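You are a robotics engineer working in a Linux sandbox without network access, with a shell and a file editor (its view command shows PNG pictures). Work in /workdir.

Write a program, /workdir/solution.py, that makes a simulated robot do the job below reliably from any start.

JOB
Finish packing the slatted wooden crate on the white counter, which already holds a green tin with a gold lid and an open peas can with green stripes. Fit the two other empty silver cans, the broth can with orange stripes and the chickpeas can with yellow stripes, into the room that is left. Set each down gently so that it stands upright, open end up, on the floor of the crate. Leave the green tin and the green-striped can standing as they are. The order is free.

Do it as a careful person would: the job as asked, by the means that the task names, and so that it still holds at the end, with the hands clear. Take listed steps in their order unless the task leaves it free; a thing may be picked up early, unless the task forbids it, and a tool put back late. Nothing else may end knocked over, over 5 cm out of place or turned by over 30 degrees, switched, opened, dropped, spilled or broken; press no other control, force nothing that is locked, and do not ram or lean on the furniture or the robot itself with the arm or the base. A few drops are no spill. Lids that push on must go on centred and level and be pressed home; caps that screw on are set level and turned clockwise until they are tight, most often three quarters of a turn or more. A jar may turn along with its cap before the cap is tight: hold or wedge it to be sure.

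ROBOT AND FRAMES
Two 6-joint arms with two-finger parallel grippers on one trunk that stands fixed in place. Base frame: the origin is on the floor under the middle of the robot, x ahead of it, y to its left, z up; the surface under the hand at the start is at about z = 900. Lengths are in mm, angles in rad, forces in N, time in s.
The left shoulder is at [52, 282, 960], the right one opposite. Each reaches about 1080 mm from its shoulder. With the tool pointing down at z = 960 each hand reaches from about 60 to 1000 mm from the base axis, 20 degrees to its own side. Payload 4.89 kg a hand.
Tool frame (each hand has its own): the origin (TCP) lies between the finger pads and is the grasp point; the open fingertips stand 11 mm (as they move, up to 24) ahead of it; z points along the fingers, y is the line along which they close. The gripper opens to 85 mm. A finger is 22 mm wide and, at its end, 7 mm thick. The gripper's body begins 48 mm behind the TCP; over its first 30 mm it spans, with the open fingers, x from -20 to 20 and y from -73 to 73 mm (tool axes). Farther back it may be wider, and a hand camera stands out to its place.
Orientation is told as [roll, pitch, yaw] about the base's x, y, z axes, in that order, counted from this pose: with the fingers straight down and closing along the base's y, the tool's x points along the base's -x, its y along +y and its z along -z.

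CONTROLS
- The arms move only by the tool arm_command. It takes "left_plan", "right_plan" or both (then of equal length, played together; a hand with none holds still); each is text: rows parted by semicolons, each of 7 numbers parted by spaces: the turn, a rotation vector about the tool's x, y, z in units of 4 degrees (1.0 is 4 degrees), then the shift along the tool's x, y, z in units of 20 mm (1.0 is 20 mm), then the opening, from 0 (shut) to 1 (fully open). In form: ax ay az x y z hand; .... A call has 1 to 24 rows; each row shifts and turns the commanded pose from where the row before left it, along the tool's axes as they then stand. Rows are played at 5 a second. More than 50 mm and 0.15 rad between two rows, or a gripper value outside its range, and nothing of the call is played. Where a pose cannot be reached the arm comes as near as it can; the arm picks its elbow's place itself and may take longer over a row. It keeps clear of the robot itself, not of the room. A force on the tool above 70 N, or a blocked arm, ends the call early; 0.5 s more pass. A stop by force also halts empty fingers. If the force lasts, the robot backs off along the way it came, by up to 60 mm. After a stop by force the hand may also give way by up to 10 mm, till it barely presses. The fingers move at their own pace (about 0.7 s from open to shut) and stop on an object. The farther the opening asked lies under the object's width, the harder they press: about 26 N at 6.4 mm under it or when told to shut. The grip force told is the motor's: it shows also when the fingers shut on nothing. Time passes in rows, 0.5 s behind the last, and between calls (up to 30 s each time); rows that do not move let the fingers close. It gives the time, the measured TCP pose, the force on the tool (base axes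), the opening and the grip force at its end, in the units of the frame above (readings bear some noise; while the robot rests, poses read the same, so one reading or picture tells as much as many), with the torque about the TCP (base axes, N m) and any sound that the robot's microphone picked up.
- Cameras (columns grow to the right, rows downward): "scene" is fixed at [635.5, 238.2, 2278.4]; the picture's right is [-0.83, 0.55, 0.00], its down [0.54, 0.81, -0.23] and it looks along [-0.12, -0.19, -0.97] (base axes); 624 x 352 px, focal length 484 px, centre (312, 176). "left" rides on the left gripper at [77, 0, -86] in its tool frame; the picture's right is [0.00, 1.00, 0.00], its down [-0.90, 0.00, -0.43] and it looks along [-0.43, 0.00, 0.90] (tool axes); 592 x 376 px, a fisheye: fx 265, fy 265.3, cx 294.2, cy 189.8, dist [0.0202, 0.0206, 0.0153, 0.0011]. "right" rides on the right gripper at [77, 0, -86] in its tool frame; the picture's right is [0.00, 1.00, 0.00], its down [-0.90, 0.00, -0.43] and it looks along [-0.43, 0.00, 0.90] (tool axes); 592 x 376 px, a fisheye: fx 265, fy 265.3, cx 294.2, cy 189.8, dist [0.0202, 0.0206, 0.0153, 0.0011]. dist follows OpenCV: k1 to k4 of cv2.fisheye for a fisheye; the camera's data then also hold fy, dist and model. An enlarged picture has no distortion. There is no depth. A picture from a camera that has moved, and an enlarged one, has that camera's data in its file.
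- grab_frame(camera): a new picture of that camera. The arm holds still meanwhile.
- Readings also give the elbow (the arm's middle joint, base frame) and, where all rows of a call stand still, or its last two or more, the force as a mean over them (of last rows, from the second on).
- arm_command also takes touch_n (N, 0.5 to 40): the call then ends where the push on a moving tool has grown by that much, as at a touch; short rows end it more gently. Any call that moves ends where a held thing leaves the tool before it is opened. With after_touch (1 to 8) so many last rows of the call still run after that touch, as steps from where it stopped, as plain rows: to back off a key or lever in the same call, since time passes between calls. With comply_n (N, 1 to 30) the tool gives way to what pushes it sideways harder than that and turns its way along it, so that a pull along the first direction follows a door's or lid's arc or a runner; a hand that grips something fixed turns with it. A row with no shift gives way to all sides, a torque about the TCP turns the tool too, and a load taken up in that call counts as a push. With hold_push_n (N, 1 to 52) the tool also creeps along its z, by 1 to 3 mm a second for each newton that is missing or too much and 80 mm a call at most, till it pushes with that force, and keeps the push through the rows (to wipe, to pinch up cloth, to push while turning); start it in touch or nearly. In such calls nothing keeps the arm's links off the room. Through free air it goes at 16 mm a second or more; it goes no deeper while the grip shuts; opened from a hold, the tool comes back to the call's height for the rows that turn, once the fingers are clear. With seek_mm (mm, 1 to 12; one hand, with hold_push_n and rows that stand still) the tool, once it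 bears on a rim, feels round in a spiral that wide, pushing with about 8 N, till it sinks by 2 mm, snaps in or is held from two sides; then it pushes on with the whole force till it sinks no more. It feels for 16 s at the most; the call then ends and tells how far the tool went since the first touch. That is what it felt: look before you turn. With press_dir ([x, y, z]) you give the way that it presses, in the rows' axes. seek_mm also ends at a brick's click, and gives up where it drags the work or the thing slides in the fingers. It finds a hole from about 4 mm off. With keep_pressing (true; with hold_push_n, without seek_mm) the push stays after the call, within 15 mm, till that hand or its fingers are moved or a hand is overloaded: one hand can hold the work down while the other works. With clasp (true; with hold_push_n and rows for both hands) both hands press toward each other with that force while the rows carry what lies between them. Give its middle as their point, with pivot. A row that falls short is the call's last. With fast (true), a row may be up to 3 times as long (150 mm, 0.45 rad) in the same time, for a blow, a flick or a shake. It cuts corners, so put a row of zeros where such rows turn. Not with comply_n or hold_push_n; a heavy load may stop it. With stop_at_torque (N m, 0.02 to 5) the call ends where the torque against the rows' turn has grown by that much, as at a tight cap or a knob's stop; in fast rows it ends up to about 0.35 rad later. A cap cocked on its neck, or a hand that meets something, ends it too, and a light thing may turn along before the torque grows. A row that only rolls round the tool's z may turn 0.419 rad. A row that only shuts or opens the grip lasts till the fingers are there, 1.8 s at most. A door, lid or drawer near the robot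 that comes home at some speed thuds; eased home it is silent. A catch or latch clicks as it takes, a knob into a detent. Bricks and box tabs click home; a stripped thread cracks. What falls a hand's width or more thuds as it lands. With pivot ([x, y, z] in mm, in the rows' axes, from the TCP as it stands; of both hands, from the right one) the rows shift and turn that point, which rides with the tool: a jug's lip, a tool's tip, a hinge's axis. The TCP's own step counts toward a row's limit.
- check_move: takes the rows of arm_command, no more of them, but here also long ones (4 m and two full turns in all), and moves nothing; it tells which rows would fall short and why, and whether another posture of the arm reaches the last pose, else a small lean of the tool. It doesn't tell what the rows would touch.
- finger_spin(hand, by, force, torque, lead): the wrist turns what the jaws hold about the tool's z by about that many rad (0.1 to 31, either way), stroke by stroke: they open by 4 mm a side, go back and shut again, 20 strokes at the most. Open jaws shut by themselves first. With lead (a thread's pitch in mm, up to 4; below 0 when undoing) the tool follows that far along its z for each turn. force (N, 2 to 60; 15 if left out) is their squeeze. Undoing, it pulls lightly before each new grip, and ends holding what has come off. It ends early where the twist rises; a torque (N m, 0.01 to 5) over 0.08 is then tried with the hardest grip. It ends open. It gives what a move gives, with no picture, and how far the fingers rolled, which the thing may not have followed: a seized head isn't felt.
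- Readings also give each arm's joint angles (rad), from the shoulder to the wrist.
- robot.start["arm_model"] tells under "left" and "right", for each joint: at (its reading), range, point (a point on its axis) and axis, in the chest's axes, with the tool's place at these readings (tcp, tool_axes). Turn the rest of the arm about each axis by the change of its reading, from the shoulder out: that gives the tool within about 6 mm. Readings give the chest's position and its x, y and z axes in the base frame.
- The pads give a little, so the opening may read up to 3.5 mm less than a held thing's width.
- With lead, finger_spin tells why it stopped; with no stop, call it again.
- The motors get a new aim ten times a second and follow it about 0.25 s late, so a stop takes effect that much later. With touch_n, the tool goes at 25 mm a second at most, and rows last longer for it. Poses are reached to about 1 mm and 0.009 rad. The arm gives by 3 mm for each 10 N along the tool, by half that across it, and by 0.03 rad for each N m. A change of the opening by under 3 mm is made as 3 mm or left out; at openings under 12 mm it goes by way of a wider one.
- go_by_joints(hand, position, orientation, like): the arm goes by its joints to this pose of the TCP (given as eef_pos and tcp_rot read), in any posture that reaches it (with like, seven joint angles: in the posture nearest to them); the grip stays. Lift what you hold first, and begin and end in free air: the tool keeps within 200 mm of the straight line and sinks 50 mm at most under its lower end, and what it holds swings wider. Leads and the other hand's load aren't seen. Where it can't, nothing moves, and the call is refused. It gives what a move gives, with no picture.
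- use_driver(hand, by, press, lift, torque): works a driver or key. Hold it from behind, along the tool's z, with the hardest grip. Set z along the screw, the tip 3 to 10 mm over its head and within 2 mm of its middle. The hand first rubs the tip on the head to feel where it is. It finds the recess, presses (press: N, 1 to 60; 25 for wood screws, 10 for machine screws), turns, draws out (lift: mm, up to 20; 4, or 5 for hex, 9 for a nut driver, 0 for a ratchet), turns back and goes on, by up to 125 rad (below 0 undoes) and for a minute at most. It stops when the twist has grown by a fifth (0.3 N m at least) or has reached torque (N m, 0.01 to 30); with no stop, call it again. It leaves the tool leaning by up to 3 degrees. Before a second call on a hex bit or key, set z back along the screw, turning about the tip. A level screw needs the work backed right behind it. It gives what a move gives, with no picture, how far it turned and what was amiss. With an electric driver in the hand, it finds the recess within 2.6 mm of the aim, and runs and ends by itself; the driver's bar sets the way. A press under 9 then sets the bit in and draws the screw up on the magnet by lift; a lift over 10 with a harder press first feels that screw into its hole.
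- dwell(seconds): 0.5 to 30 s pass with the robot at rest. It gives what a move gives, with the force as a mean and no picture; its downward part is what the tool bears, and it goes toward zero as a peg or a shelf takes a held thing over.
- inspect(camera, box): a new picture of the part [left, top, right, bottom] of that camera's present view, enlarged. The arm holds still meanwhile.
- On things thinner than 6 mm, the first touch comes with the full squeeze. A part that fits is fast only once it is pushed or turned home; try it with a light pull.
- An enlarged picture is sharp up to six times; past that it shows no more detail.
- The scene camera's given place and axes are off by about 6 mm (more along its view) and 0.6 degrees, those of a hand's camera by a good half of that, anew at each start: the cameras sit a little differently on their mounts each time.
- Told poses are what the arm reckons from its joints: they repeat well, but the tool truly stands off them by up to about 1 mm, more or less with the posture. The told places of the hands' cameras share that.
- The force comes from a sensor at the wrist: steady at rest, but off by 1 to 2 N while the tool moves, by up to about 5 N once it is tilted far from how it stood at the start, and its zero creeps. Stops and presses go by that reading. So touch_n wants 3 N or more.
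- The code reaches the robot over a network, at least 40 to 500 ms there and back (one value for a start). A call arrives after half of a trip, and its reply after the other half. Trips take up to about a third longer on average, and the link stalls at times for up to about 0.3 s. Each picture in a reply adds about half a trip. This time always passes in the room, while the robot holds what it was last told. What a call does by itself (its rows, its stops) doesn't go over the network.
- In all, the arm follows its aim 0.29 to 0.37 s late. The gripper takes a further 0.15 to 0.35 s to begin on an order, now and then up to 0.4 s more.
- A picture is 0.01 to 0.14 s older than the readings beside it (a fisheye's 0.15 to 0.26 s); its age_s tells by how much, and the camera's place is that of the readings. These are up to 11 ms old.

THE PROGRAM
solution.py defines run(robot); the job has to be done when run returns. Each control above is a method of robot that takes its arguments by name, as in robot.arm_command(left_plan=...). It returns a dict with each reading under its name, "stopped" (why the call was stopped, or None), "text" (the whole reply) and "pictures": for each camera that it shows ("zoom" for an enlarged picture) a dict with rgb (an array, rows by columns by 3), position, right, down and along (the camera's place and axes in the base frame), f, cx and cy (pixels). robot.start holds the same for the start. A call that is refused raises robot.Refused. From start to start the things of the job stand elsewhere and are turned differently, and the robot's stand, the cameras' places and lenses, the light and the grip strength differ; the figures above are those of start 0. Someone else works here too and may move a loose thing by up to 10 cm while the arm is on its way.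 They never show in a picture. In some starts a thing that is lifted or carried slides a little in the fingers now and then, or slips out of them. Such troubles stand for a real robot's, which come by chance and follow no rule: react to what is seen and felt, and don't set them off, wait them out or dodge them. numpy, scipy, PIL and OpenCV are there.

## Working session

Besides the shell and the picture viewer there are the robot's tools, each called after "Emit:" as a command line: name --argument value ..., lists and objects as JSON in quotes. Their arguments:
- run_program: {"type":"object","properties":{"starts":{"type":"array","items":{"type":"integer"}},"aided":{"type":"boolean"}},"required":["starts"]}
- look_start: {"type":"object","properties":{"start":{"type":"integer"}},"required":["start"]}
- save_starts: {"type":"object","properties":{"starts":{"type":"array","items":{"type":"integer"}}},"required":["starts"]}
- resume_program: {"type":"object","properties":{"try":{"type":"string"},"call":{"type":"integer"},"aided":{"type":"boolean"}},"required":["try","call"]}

Start 0 reads:
t: 0.0
left_eef_pos: [542.2, 256.5, 1188.1]
left_tcp_rot: [0.0, 0.0, 0.0]
left_force: [0.0, 0.0, 0.0]
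left_wrist_torque: [0.0, 0.0, 0.0]
left_opening: 85.2
left_grasp_force: 0.0
left_joint angles: [0.059, 0.003, 0.0, 1.45, 1.456, 1.571, 0.059]
left_elbow: [61.0, 413.1, 1384.9]
right_eef_pos: [453.8, -136.9, 1233.0]
right_tcp_rot: [0.0, 0.0, 0.0]
right_force: [0.0, 0.0, 0.0]
right_wrist_torque: [0.0, 0.0, 0.0]
right_opening: 85.2
right_grasp_force: 0.1
right_joint angles: [0.344, -0.037, 0.0, 1.375, 1.339, 1.571, 0.344]
right_elbow: [42.9, -419.1, 1384.9]
chest position: [-0.0, -0.1, 960.1]
chest axes: [[1.0, -0.0002, 0.0], [0.0002, 1.0, 0.0], [0.0, 0.0, 1.0]]
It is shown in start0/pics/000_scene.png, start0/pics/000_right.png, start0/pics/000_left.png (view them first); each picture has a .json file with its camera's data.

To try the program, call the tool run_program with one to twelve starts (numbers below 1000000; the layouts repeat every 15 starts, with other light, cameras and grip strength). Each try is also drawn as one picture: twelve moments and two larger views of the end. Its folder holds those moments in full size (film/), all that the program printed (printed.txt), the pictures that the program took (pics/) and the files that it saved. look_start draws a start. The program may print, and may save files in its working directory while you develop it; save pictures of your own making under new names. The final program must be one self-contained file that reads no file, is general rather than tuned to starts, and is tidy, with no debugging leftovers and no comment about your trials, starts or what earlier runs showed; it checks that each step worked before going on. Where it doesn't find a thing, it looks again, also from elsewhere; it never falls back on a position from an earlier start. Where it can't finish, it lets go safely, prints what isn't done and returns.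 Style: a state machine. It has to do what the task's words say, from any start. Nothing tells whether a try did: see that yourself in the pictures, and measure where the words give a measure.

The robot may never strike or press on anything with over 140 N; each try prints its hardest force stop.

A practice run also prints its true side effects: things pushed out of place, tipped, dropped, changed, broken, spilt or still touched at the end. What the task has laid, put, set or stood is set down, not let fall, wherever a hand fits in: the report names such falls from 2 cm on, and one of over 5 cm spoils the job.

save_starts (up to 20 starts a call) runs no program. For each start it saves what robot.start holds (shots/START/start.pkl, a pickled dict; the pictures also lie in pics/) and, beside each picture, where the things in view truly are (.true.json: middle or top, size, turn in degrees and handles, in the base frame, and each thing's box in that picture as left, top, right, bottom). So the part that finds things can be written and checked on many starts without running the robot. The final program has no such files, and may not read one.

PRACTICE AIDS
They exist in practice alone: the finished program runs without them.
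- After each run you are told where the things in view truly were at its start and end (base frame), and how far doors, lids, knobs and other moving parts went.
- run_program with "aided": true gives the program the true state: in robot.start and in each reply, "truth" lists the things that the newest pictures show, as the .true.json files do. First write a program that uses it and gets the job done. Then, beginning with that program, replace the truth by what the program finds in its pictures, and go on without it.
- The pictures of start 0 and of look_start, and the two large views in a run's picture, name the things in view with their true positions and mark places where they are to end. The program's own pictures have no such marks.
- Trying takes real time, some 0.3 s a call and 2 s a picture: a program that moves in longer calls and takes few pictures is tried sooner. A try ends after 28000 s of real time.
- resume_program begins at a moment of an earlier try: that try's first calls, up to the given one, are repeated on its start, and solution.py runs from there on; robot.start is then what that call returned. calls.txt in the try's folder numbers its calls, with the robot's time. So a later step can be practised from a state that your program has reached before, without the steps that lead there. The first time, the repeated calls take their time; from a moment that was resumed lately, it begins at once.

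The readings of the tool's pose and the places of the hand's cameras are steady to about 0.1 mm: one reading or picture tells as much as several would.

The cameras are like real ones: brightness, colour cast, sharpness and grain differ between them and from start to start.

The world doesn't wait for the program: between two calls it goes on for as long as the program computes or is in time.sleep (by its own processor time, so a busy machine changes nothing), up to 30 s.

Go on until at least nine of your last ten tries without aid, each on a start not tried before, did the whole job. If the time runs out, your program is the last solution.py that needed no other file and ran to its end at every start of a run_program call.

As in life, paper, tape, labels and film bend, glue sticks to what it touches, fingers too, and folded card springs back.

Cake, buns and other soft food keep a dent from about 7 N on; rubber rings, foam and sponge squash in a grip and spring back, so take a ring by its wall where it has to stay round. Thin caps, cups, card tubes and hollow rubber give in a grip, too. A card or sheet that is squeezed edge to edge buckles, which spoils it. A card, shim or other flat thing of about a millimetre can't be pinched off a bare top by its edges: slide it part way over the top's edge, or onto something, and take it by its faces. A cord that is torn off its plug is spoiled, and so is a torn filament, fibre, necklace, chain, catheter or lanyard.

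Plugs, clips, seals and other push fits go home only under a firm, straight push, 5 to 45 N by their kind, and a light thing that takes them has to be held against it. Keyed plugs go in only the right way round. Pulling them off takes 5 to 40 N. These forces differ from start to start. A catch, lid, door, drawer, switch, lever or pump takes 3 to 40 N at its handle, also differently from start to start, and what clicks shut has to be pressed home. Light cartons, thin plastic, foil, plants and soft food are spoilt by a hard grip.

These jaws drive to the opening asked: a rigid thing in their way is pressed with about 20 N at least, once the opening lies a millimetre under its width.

```bash
cd /workdir; ls -laR . | head -50; cat start0/pics/*.json; nproc; python3 -c "import cv2, scipy, numpy; print(cv2.__version__, scipy.__version__, numpy.__version__)"
```

```text
.:
total 16
drwxr-xr-x  4 agent agent 4096 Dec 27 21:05 .
drwxr-xr-x 22 root  root  4096 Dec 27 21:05 ..
drwxr-xr-x  2 agent agent 4096 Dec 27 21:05 pics
drwxr-xr-x  3 agent agent 4096 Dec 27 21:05 start0

./pics:
total 8
drwxr-xr-x 2 agent agent 4096 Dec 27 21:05 .
drwxr-xr-x 4 agent agent 4096 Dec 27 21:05 ..

./start0:
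total 12
drwxr-xr-x 3 agent agent 4096 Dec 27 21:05 .
drwxr-xr-x 4 agent agent 4096 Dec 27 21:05 ..
drwxr-xr-x 2 agent agent 4096 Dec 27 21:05 pics

./start0/pics:
total 952
drwxr-xr-x 2 agent agent   4096 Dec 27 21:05 .
drwxr-xr-x 3 agent agent   4096 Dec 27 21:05 ..
-rw-r--r-- 1 agent agent    270 Jan  1  1970 000_left.json
-rw-r--r-- 1 agent agent 282762 Jan  1  1970 000_left.png
-rw-r--r-- 1 agent agent    271 Jan  1  1970 000_right.json
-rw-r--r-- 1 agent agent 342934 Jan  1  1970 000_right.png
-rw-r--r-- 1 agent agent    194 Jan  1  1970 000_scene.json
-rw-r--r-- 1 agent agent 320150 Jan  1  1970 000_scene.png
{"position": [465.0, 256.7, 1272.9], "right": [0.0016, 1.0, -0.0009], "down": [0.9027, -0.0011, 0.4302], "along": [0.4302, -0.0015, -0.9027], "f": 265.0, "cx": 294.2, "cy": 189.8, "fy": 265.3, "dist": [0.0202, 0.0206, 0.0153, 0.0011], "model": "fisheye", "age_s": 0.159}{"position": [377.0, -136.6, 1318.4], "right": [0.0017, 1.0, -0.0011], "down": [0.9027, -0.0011, 0.4302], "along": [0.4302, -0.0018, -0.9027], "f": 265.0, "cx": 294.2, "cy": 189.8, "fy": 265.3, "dist": [0.0202, 0.0206, 0.0153, 0.0011], "model": "fisheye", "age_s": 0.237}{"position": [635.5, 238.2, 2278.4], "right": [-0.8323, 0.5543, 0.0], "down": [0.54, 0.8109, -0.2254], "along": [-0.1249, -0.1876, -0.9743], "f": 483.6, "cx": 312.0, "cy": 176.0, "age_s": 0.043}2
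4.12.0 1.16.1 2.3.5
```

View /workdir/start0/pics/000_scene.png

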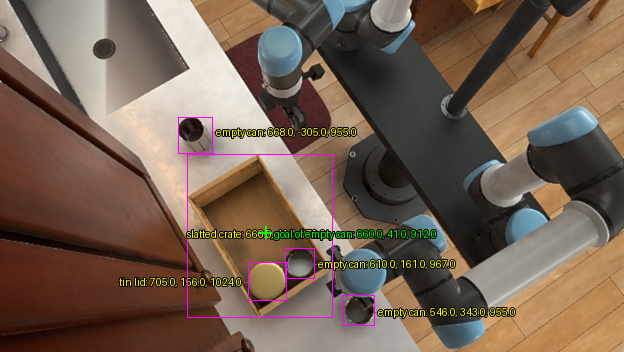

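View /workdir/start0/pics/000_right.png

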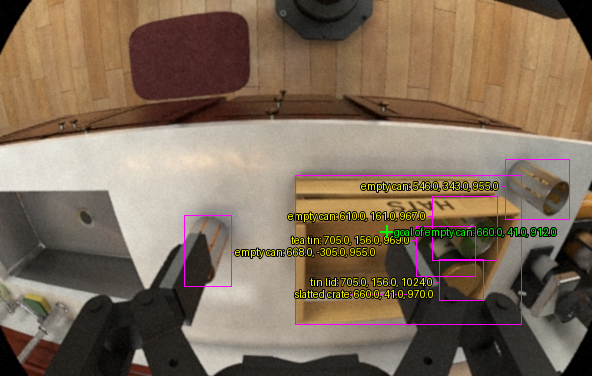

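View /workdir/start0/pics/000_left.png

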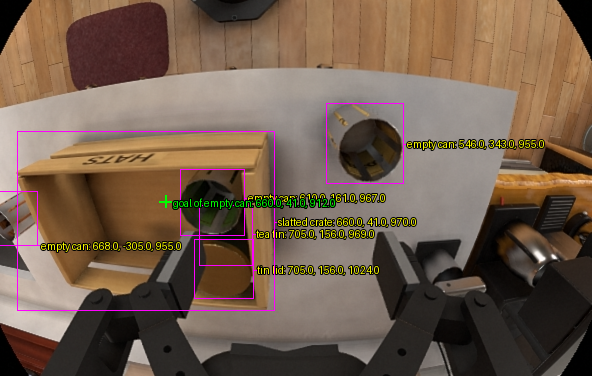

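Emit:
save_starts --starts '[0,1,2,3,4,5,6,7,8,9,10,11,12,13,14]'

```text
shots/0: start.pkl, pics/000_scene.true.json, pics/000_right.true.json, pics/000_left.true.json
shots/1: start.pkl, pics/000_scene.true.json, pics/000_right.true.json, pics/000_left.true.json
shots/2: start.pkl, pics/000_scene.true.json, pics/000_right.true.json, pics/000_left.true.json
shots/3: start.pkl, pics/000_scene.true.json, pics/000_right.true.json, pics/000_left.true.json
shots/4: start.pkl, pics/000_scene.true.json, pics/000_right.true.json, pics/000_left.true.json
shots/5: start.pkl, pics/000_scene.true.json, pics/000_right.true.json, pics/000_left.true.json
shots/6: start.pkl, pics/000_scene.true.json, pics/000_right.true.json, pics/000_left.true.json
shots/7: start.pkl, pics/000_scene.true.json, pics/000_right.true.json, pics/000_left.true.json
shots/8: start.pkl, pics/000_scene.true.json, pics/000_right.true.json, pics/000_left.true.json
shots/9: start.pkl, pics/000_scene.true.json, pics/000_right.true.json, pics/000_left.true.json
shots/10: start.pkl, pics/000_scene.true.json, pics/000_right.true.json, pics/000_left.true.json
shots/11: start.pkl, pics/000_scene.true.json, pics/000_right.true.json, pics/000_left.true.json
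shots/12: start.pkl, pics/000_scene.true.json, pics/000_right.true.json, pics/000_left.true.json
shots/13: start.pkl, pics/000_scene.true.json, pics/000_right.true.json, pics/000_left.true.json
shots/14: start.pkl, pics/000_scene.true.json, pics/000_right.true.json, pics/000_left.true.json
```

```bash
cd /workdir; ls shots/0/pics; cat shots/0/pics/000_scene.true.json; echo; python3 -c "
import pickle
s=pickle.load(open('shots/0/start.pkl','rb'))
for k,v in s.items():
    if k=='pictures':
        for c,p in v.items(): print(c,{a:(b if a!='rgb' else b.shape) for a,b in p.items()})
    else: print(k,':',repr(v))
"
```

```text
000_left.json
000_left.png
000_left.true.json
000_right.json
000_right.png
000_right.true.json
000_scene.json
000_scene.png
000_scene.true.json
{"time_s": 0.0, "things": [{"name": "empty can", "centre": [668.0, -305.0, 955.0], "size": [74.0, 74.0, 110.0], "yaw": -47.0, "tilt": 0, "foot_top_z": [900.0, 1010.0], "box": [178, 117, 212, 153]}, {"name": "crate", "top": [660.0, 41.0, 912.0], "size": [328.0, 188.0], "yaw": -90.0}, {"name": "empty can", "centre": [546.0, 343.0, 955.0], "size": [74.0, 74.0, 110.0], "yaw": 47.0, "tilt": 0, "foot_top_z": [900.0, 1010.0], "box": [342, 295, 374, 325]}, {"name": "empty can", "centre": [610.0, 161.0, 967.0], "size": [74.0, 74.0, 110.0], "yaw": -90.0, "tilt": 0, "foot_top_z": [912.0, 1022.0], "box": [285, 248, 314, 278]}, {"name": "tea tin", "centre": [705.0, 156.0, 969.0], "size": [90.0, 90.0, 114.0], "yaw": -90.0, "tilt": 0, "foot_top_z": [912.0, 1026.0]}, {"name": "tin lid", "centre": [705.0, 156.0, 1024.0], "size": [96.0, 95.0, 10.0], "yaw": -90.0, "tilt": 0, "foot_top_z": [1019.0, 1029.0], "box": [248, 262, 286, 300]}, {"name": "slatted crate", "centre": [660.0, 41.0, 970.0], "size": [360.0, 220.0, 140.0], "yaw":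 -90.0, "tilt": 0, "foot_top_z": [900.0, 1040.0], "box": [187, 154, 332, 317]}]}
stopped : None
text : 't: 0.0\nleft_eef_pos: [542.2, 256.5, 1188.1]\nleft_tcp_rot: [0.0, 0.0, 0.0]\nleft_force: [0.0, 0.0, 0.0]\nleft_wrist_torque: [0.0, 0.0, 0.0]\nleft_opening: 85.2\nleft_grasp_force: 0.0\nleft_joint angles: [0.059, 0.003, 0.0, 1.45, 1.456, 1.571, 0.059]\nleft_elbow: [61.0, 413.1, 1384.9]\nright_eef_pos: [453.8, -136.9, 1233.0]\nright_tcp_rot: [0.0, 0.0, 0.0]\nright_force: [0.0, 0.0, 0.0]\nright_wrist_torque: [0.0, 0.0, 0.0]\nright_opening: 85.2\nright_grasp_force: 0.1\nright_joint angles: [0.344, -0.037, 0.0, 1.375, 1.339, 1.571, 0.344]\nright_elbow: [42.9, -419.1, 1384.9]\nchest position: [-0.0, -0.1, 960.1]\nchest axes: [[1.0, -0.0002, 0.0], [0.0002, 1.0, 0.0], [0.0, 0.0, 1.0]]'
t : 0.0
left_eef_pos : [542.2, 256.5, 1188.1]
left_tcp_rot : [0.0, 0.0, 0.0]
left_force : [0.0, 0.0, 0.0]
left_wrist_torque : [0.0, 0.0, 0.0]
left_opening : 85.2
left_grasp_force : 0.0
left_joint angles : [0.059, 0.003, 0.0, 1.45, 1.456, 1.571, 0.059]
left_elbow : [61.0, 413.1, 1384.9]
right_eef_pos : [453.8, -136.9, 1233.0]
right_tcp_rot : [0.0, 0.0, 0.0]
right_force : [0.0, 0.0, 0.0]
right_wrist_torque : [0.0, 0.0, 0.0]
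right_opening : 85.2
right_grasp_force : 0.1
right_joint angles : [0.344, -0.037, 0.0, 1.375, 1.339, 1.571, 0.344]
right_elbow : [42.9, -419.1, 1384.9]
chest position : [-0.0, -0.1, 960.1]
chest axes : [[1.0, -0.0002, 0.0], [0.0002, 1.0, 0.0], [0.0, 0.0, 1.0]]
scene {'position': array([ 635.5,  238.2, 2278.4]), 'right': array([-0.8323,  0.5543,  0.    ]), 'down': array([ 0.54  ,  0.8109, -0.2254]), 'along': array([-0.1249, -0.1876, -0.9743]), 'f': 483.6, 'cx': 312.0, 'cy': 176.0, 'age_s': 0.043, 'rgb': (352, 624, 3)}
right {'position': array([ 377. , -136.6, 1318.4]), 'right': array([ 0.0017,  1.    , -0.0011]), 'down': array([ 0.9027, -0.0011,  0.4302]), 'along': array([ 0.4302, -0.0018, -0.9027]), 'f': 265.0, 'cx': 294.2, 'cy': 189.8, 'fy': 265.3, 'dist': array([0.0202, 0.0206, 0.0153, 0.0011]), 'model': 'fisheye', 'age_s': 0.237, 'rgb': (376, 592, 3)}
left {'position': array([ 465. ,  256.7, 1272.9]), 'right': array([ 1.6e-03,  1.0e+00, -9.0e-04]), 'down': array([ 0.9027, -0.0011,  0.4302]), 'along': array([ 0.4302, -0.0015, -0.9027]), 'f': 265.0, 'cx': 294.2, 'cy': 189.8, 'fy': 265.3, 'dist': array([0.0202, 0.0206, 0.0153, 0.0011]), 'model': 'fisheye', 'age_s': 0.159, 'rgb': (376, 592, 3)}
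arm_model : {'left': {'at': [0.05986, 0.00419, 0.0, 1.45124, 1.4556, 1.57062, 0.05986], 'range': [[-2.96706, 2.96706], [-1.65806, 1.95477], [0.0, 0.0], [0.03491, 2.86234], [-1.15192, 4.76475], [-2.96706, 2.96706], [-3.05433, 3.05433]], 'point': [[60.0, 420.0, 0.0], [51.7, 282.2, 0.0], [51.7, 282.2, 0.0], [61.3, 412.9, 425.0], [450.0, 389.6, 470.2], [442.4, 262.8, 470.2], [542.3, 256.8, 370.2]], 'axis': [[0.0, 0.0, -1.0], [0.0598, 0.9982, 0.0], [0.0, 0.0, 0.0], [0.0598, 0.9982, 0.0], [-0.0598, -0.9982, 0.0], [0.9982, -0.0598, 0.0002], [-0.0002, 0.0002, 1.0]], 'slides': [False, False, False, False, False, False, False], 'tcp': [542.3, 256.8, 228.1], 'tool_axes': [[-1.0, 0.0001, -0.0002], [0.0001, 1.0, -0.0002], [0.0002, -0.0002, -1.0]]}, 'right': {'at': [0.34383, -0.03578, 0.0, 1.37445, 1.33849, 1.57115, 0.34418], 'range': [[-2.96706, 2.96706], [-1.65806, 1.95477], [0.0, 0.0], [0.03491, 2.86234], [-1.15192, 4.76475], [-2.96706, 2.96706], [-3.05433, 3.05433]], 'point': [[60.0, -420.0, 0.0], [13.5, -290.1, 0.0], [13.5, -290.1, 0.0], [43.3, -418.5, 424.7], [402.5, -290.0, 514.9], [359.6, -170.4, 514.9], [453.8, -136.7, 414.9]], 'axis': [[0.0, 0.0, 1.0], [-0.3371, 0.9415, 0.0], [0.0, 0.0, 0.0], [-0.3371, 0.9415, 0.0], [0.3371, -0.9415, 0.0], [-0.9415, -0.3371, 0.0002], [-0.0001, -0.0004, -1.0]], 'slides': [False, False, False, False, False, False, False], 'tcp': [453.8, -136.8, 272.9], 'tool_axes': [[-1.0, 0.0003, 0.0001], [0.0003, 1.0, -0.0004], [-0.0001, -0.0004, -1.0]]}}
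```

```bash
cd /workdir; python3 -c "
from PIL import Image
for cam in ['scene','left','right']:
    ims=[Image.open(f'shots/{i}/pics/000_{cam}.png') for i in range(15)]
    w,h=ims[0].size
    m=Image.new('RGB',(w*3,h*5))
    for i,im in enumerate(ims): m.paste(im,((i%3)*w,(i//3)*h))
    m.save(f'm_{cam}.png')
"
```

```text
(no output)
```

View /workdir/m_scene.png

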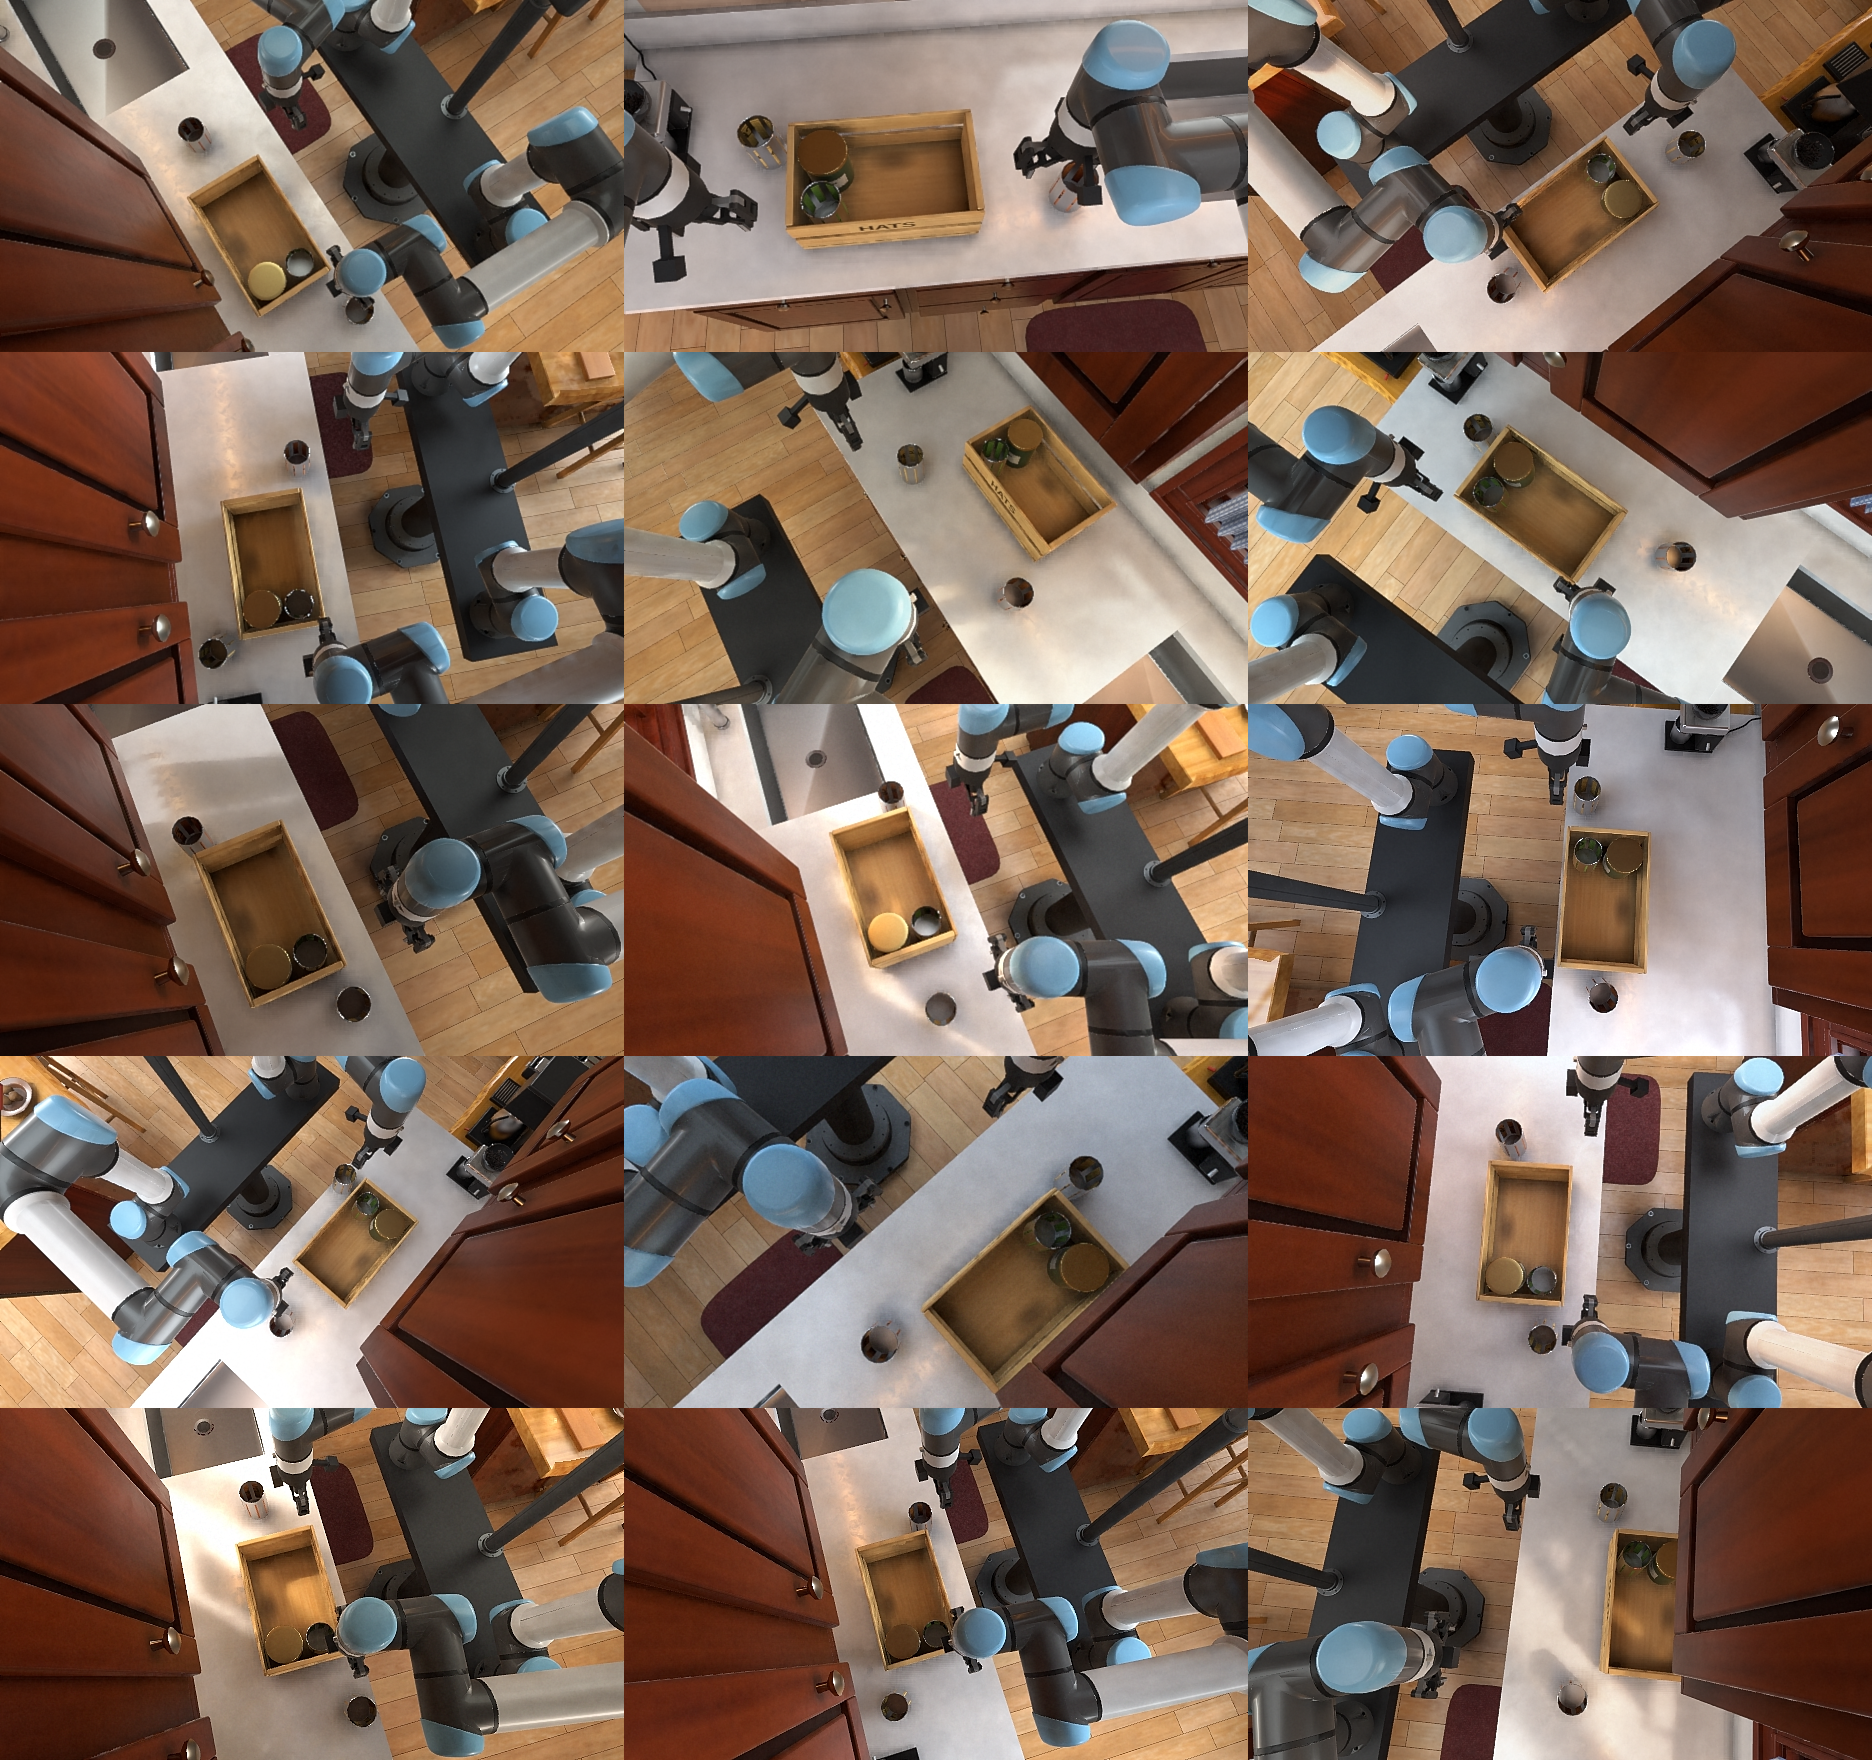

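View /workdir/m_left.png

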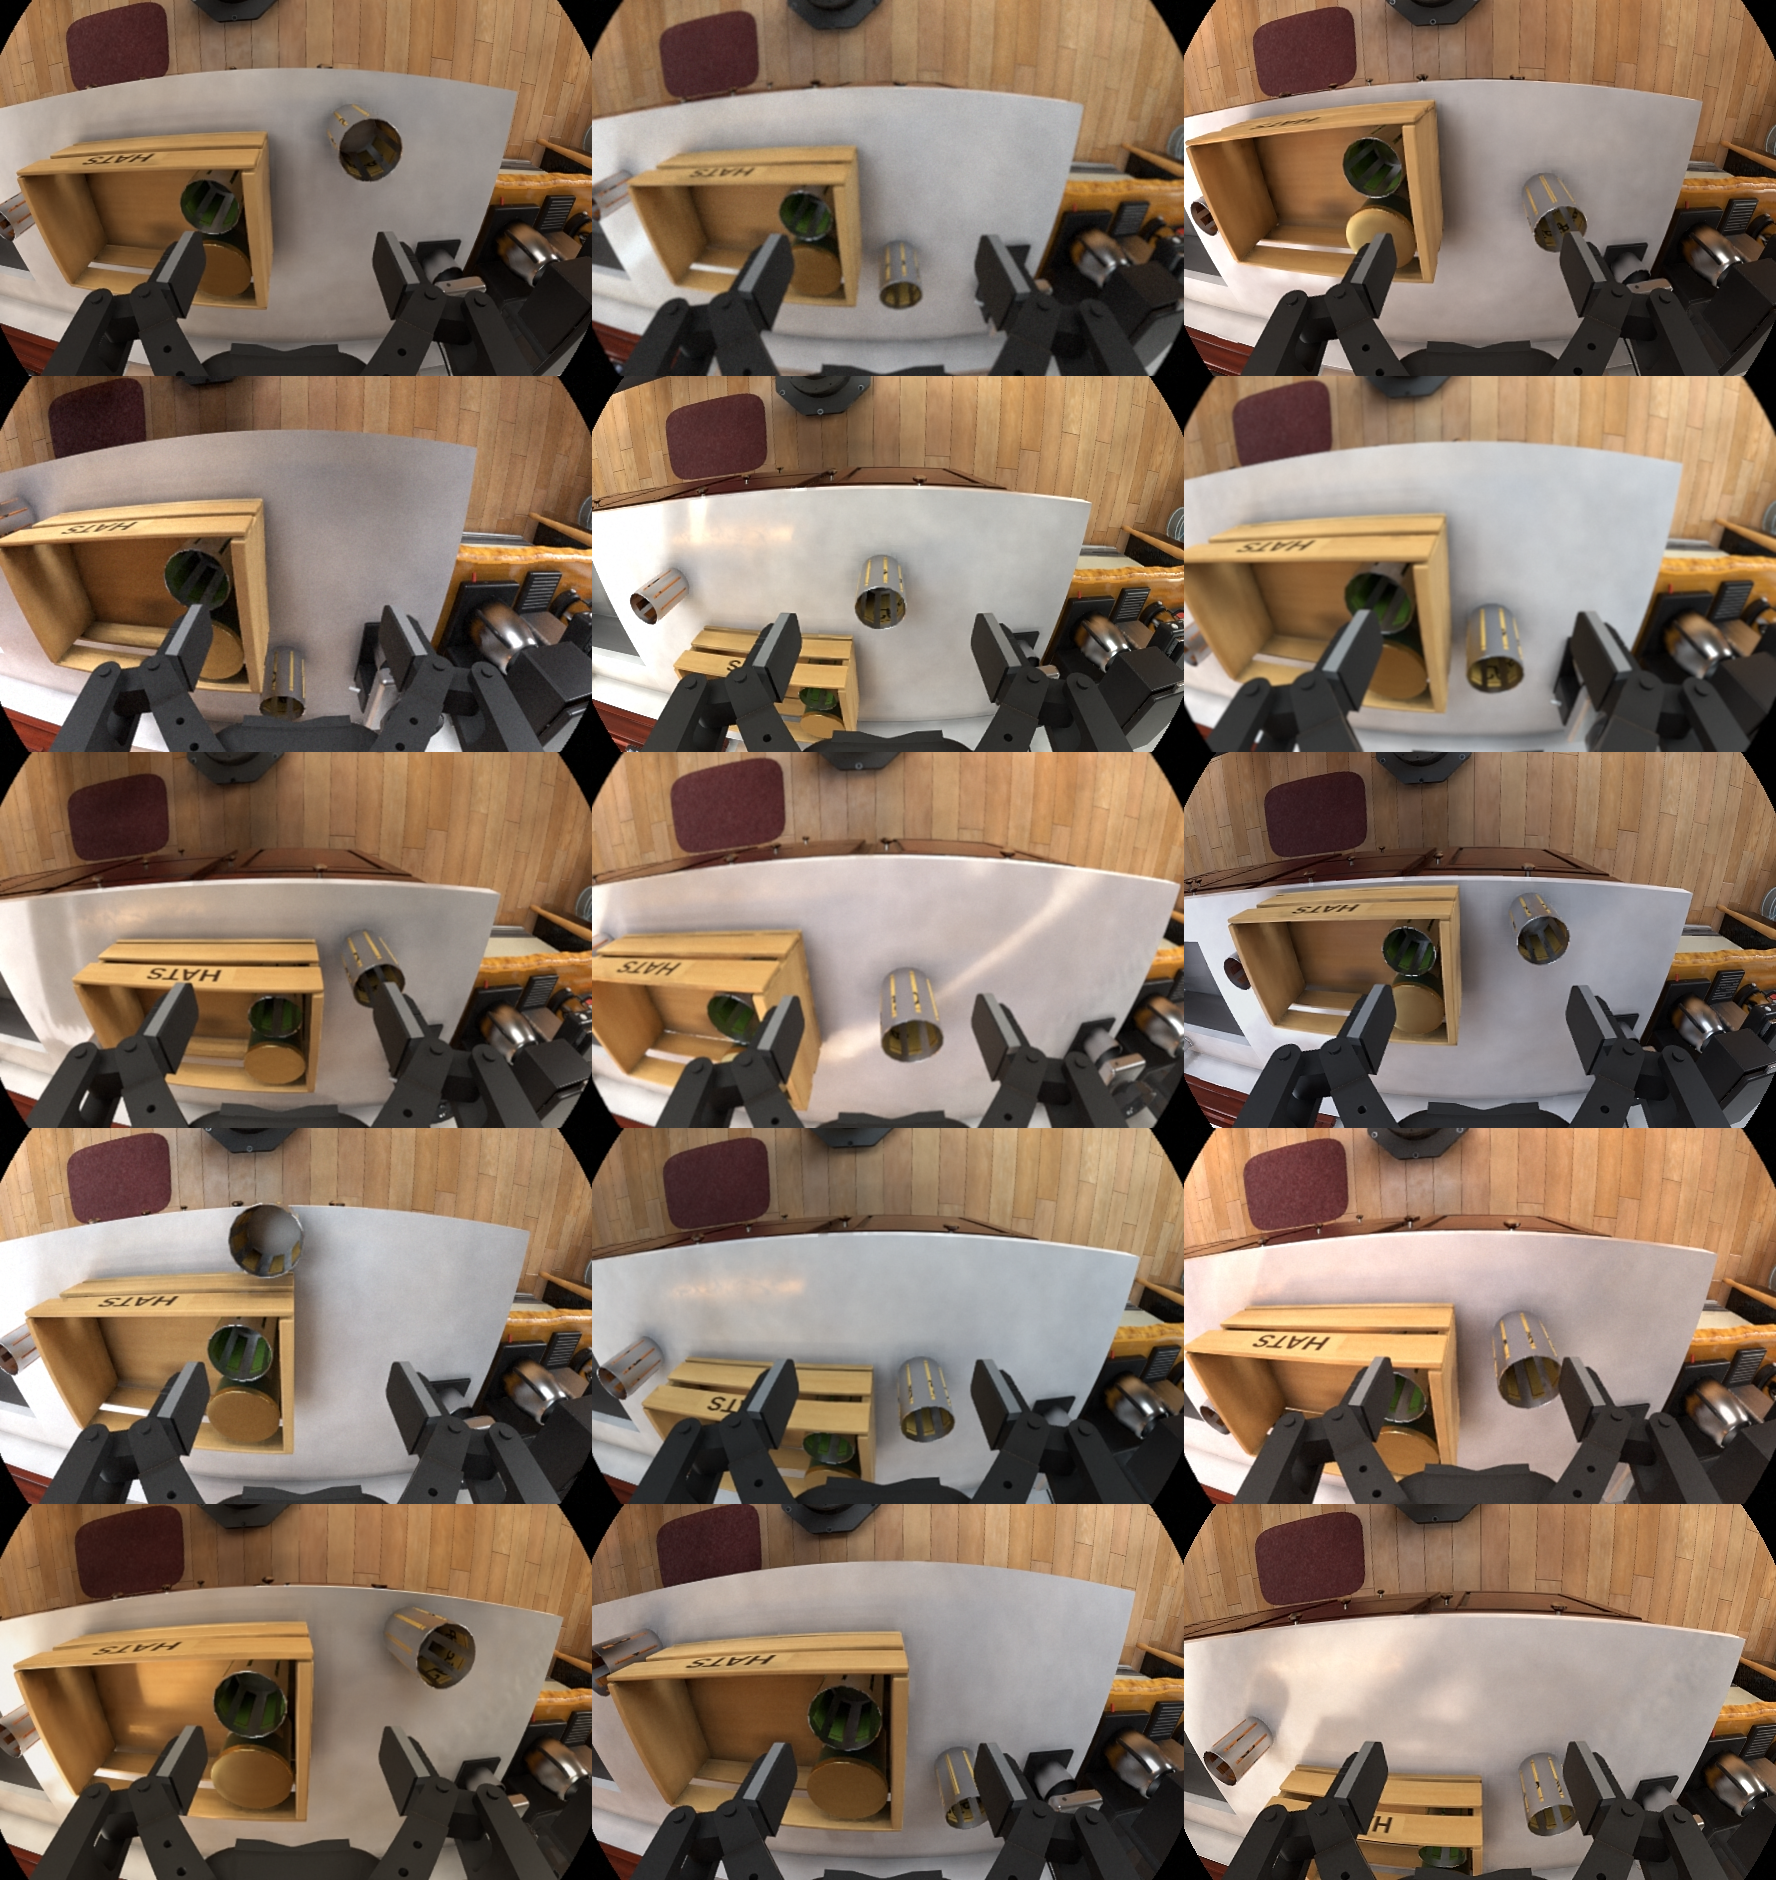

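View /workdir/m_right.png

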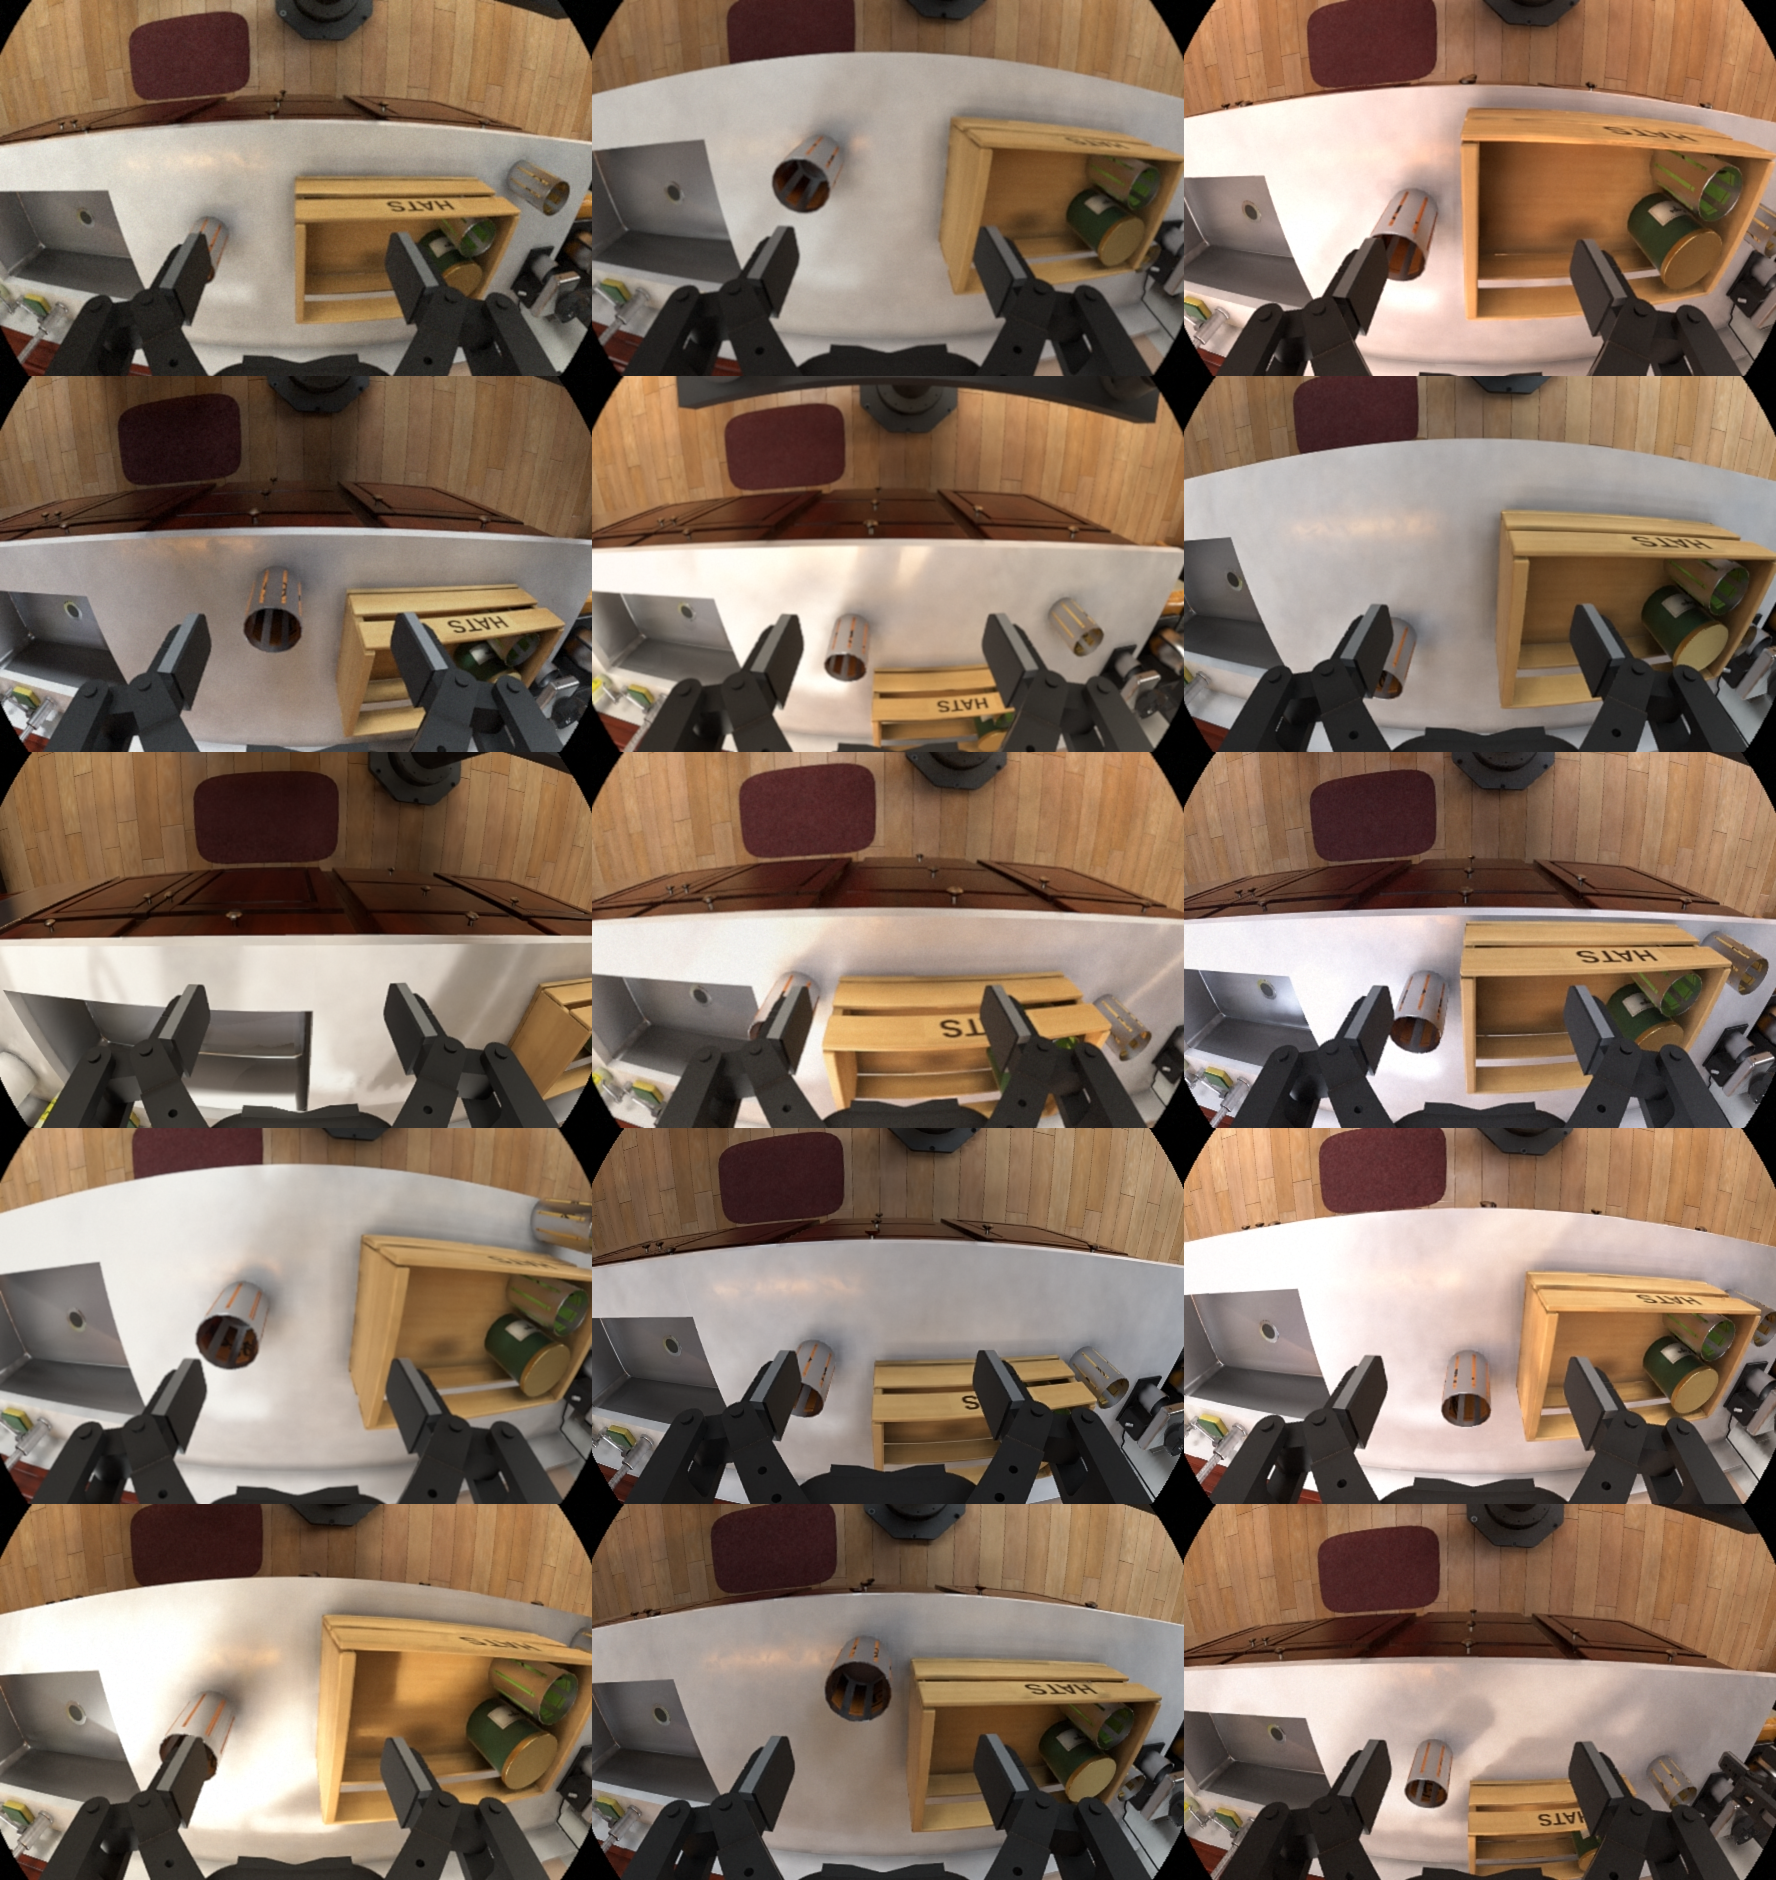

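```bash
cd /workdir; python3 -c "
import json,pickle
for i in range(15):
    s=pickle.load(open(f'shots/{i}/start.pkl','rb'))
    print(i,s['left_eef_pos'],s['left_tcp_rot'],s['right_eef_pos'],s['right_tcp_rot'],s['chest position'],s['pictures']['scene']['position'],s['pictures']['scene']['f'],s['pictures']['left']['f'])
    seen=set()
    for c in ['scene','left','right']:
      for t in json.load(open(f'shots/{i}/pics/000_{c}.true.json'))['things']:
        k=(t['name'],tuple(t.get('centre',t.get('top'))))
        if k in seen: continue
        seen.add(k)
        if t['name'] not in('tin lid',): print('    ',c,t['name'],t.get('centre',t.get('top')),t['size'],t['yaw'])
"
```

```text
0 [542.2, 256.5, 1188.1] [0.0, 0.0, 0.0] [453.8, -136.9, 1233.0] [0.0, 0.0, 0.0] [-0.0, -0.1, 960.1] [ 635.5  238.2 2278.4] 483.6 265.0
     scene empty can [668.0, -305.0, 955.0] [74.0, 74.0, 110.0] -47.0
     scene crate [660.0, 41.0, 912.0] [328.0, 188.0] -90.0
     scene empty can [546.0, 343.0, 955.0] [74.0, 74.0, 110.0] 47.0
     scene empty can [610.0, 161.0, 967.0] [74.0, 74.0, 110.0] -90.0
     scene tea tin [705.0, 156.0, 969.0] [90.0, 90.0, 114.0] -90.0
     scene slatted crate [660.0, 41.0, 970.0] [360.0, 220.0, 140.0] -90.0
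1 [508.3, 236.4, 1226.8] [0.0, 0.002, 0.0] [561.5, -264.7, 1198.0] [-0.002, 0.0, 0.0] [0.0, -0.2, 959.9] [ 287.   -46.  1874.5] 483.6 265.0
     scene empty can [615.0, -365.0, 955.0] [74.0, 74.0, 110.0] -103.0
     scene crate [660.0, 11.0, 912.0] [328.0, 188.0] -90.0
     scene empty can [771.0, 262.0, 955.0] [74.0, 74.0, 110.0] -144.0
     scene empty can [610.0, 131.0, 967.0] [74.0, 74.0, 110.0] -90.0
     scene tea tin [705.0, 126.0, 969.0] [90.0, 90.0, 114.0] -90.0
     scene slatted crate [660.0, 11.0, 970.0] [360.0, 220.0, 140.0] -90.0
2 [527.7, 189.1, 1194.6] [0.0, -0.001, 0.0] [517.3, -215.7, 1152.5] [0.0, 0.0, 0.0] [-0.0, -0.1, 960.1] [ 580.8  -89.2 1912.6] 351.8 265.0
     scene empty can [634.0, -310.0, 955.0] [74.0, 74.0, 110.0] -40.0
     scene crate [596.0, -50.0, 912.0] [328.0, 188.0] -90.0
     scene empty can [638.0, 298.0, 955.0] [74.0, 74.0, 110.0] 105.0
     scene empty can [546.0, 70.0, 967.0] [74.0, 74.0, 110.0] -90.0
     scene tea tin [641.0, 65.0, 969.0] [90.0, 90.0, 114.0] -90.0
     scene slatted crate [596.0, -50.0, 970.0] [360.0, 220.0, 140.0] -90.0Traceback (most recent call last):
  File "<string>", line 12, in <module>
    if t['name'] not in('tin lid',): print('    ',c,t['name'],t.get('centre',t.get('top')),t['size'],t['yaw'])
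                                                                                           ~^^^^^^^^
KeyError: 'size'
```

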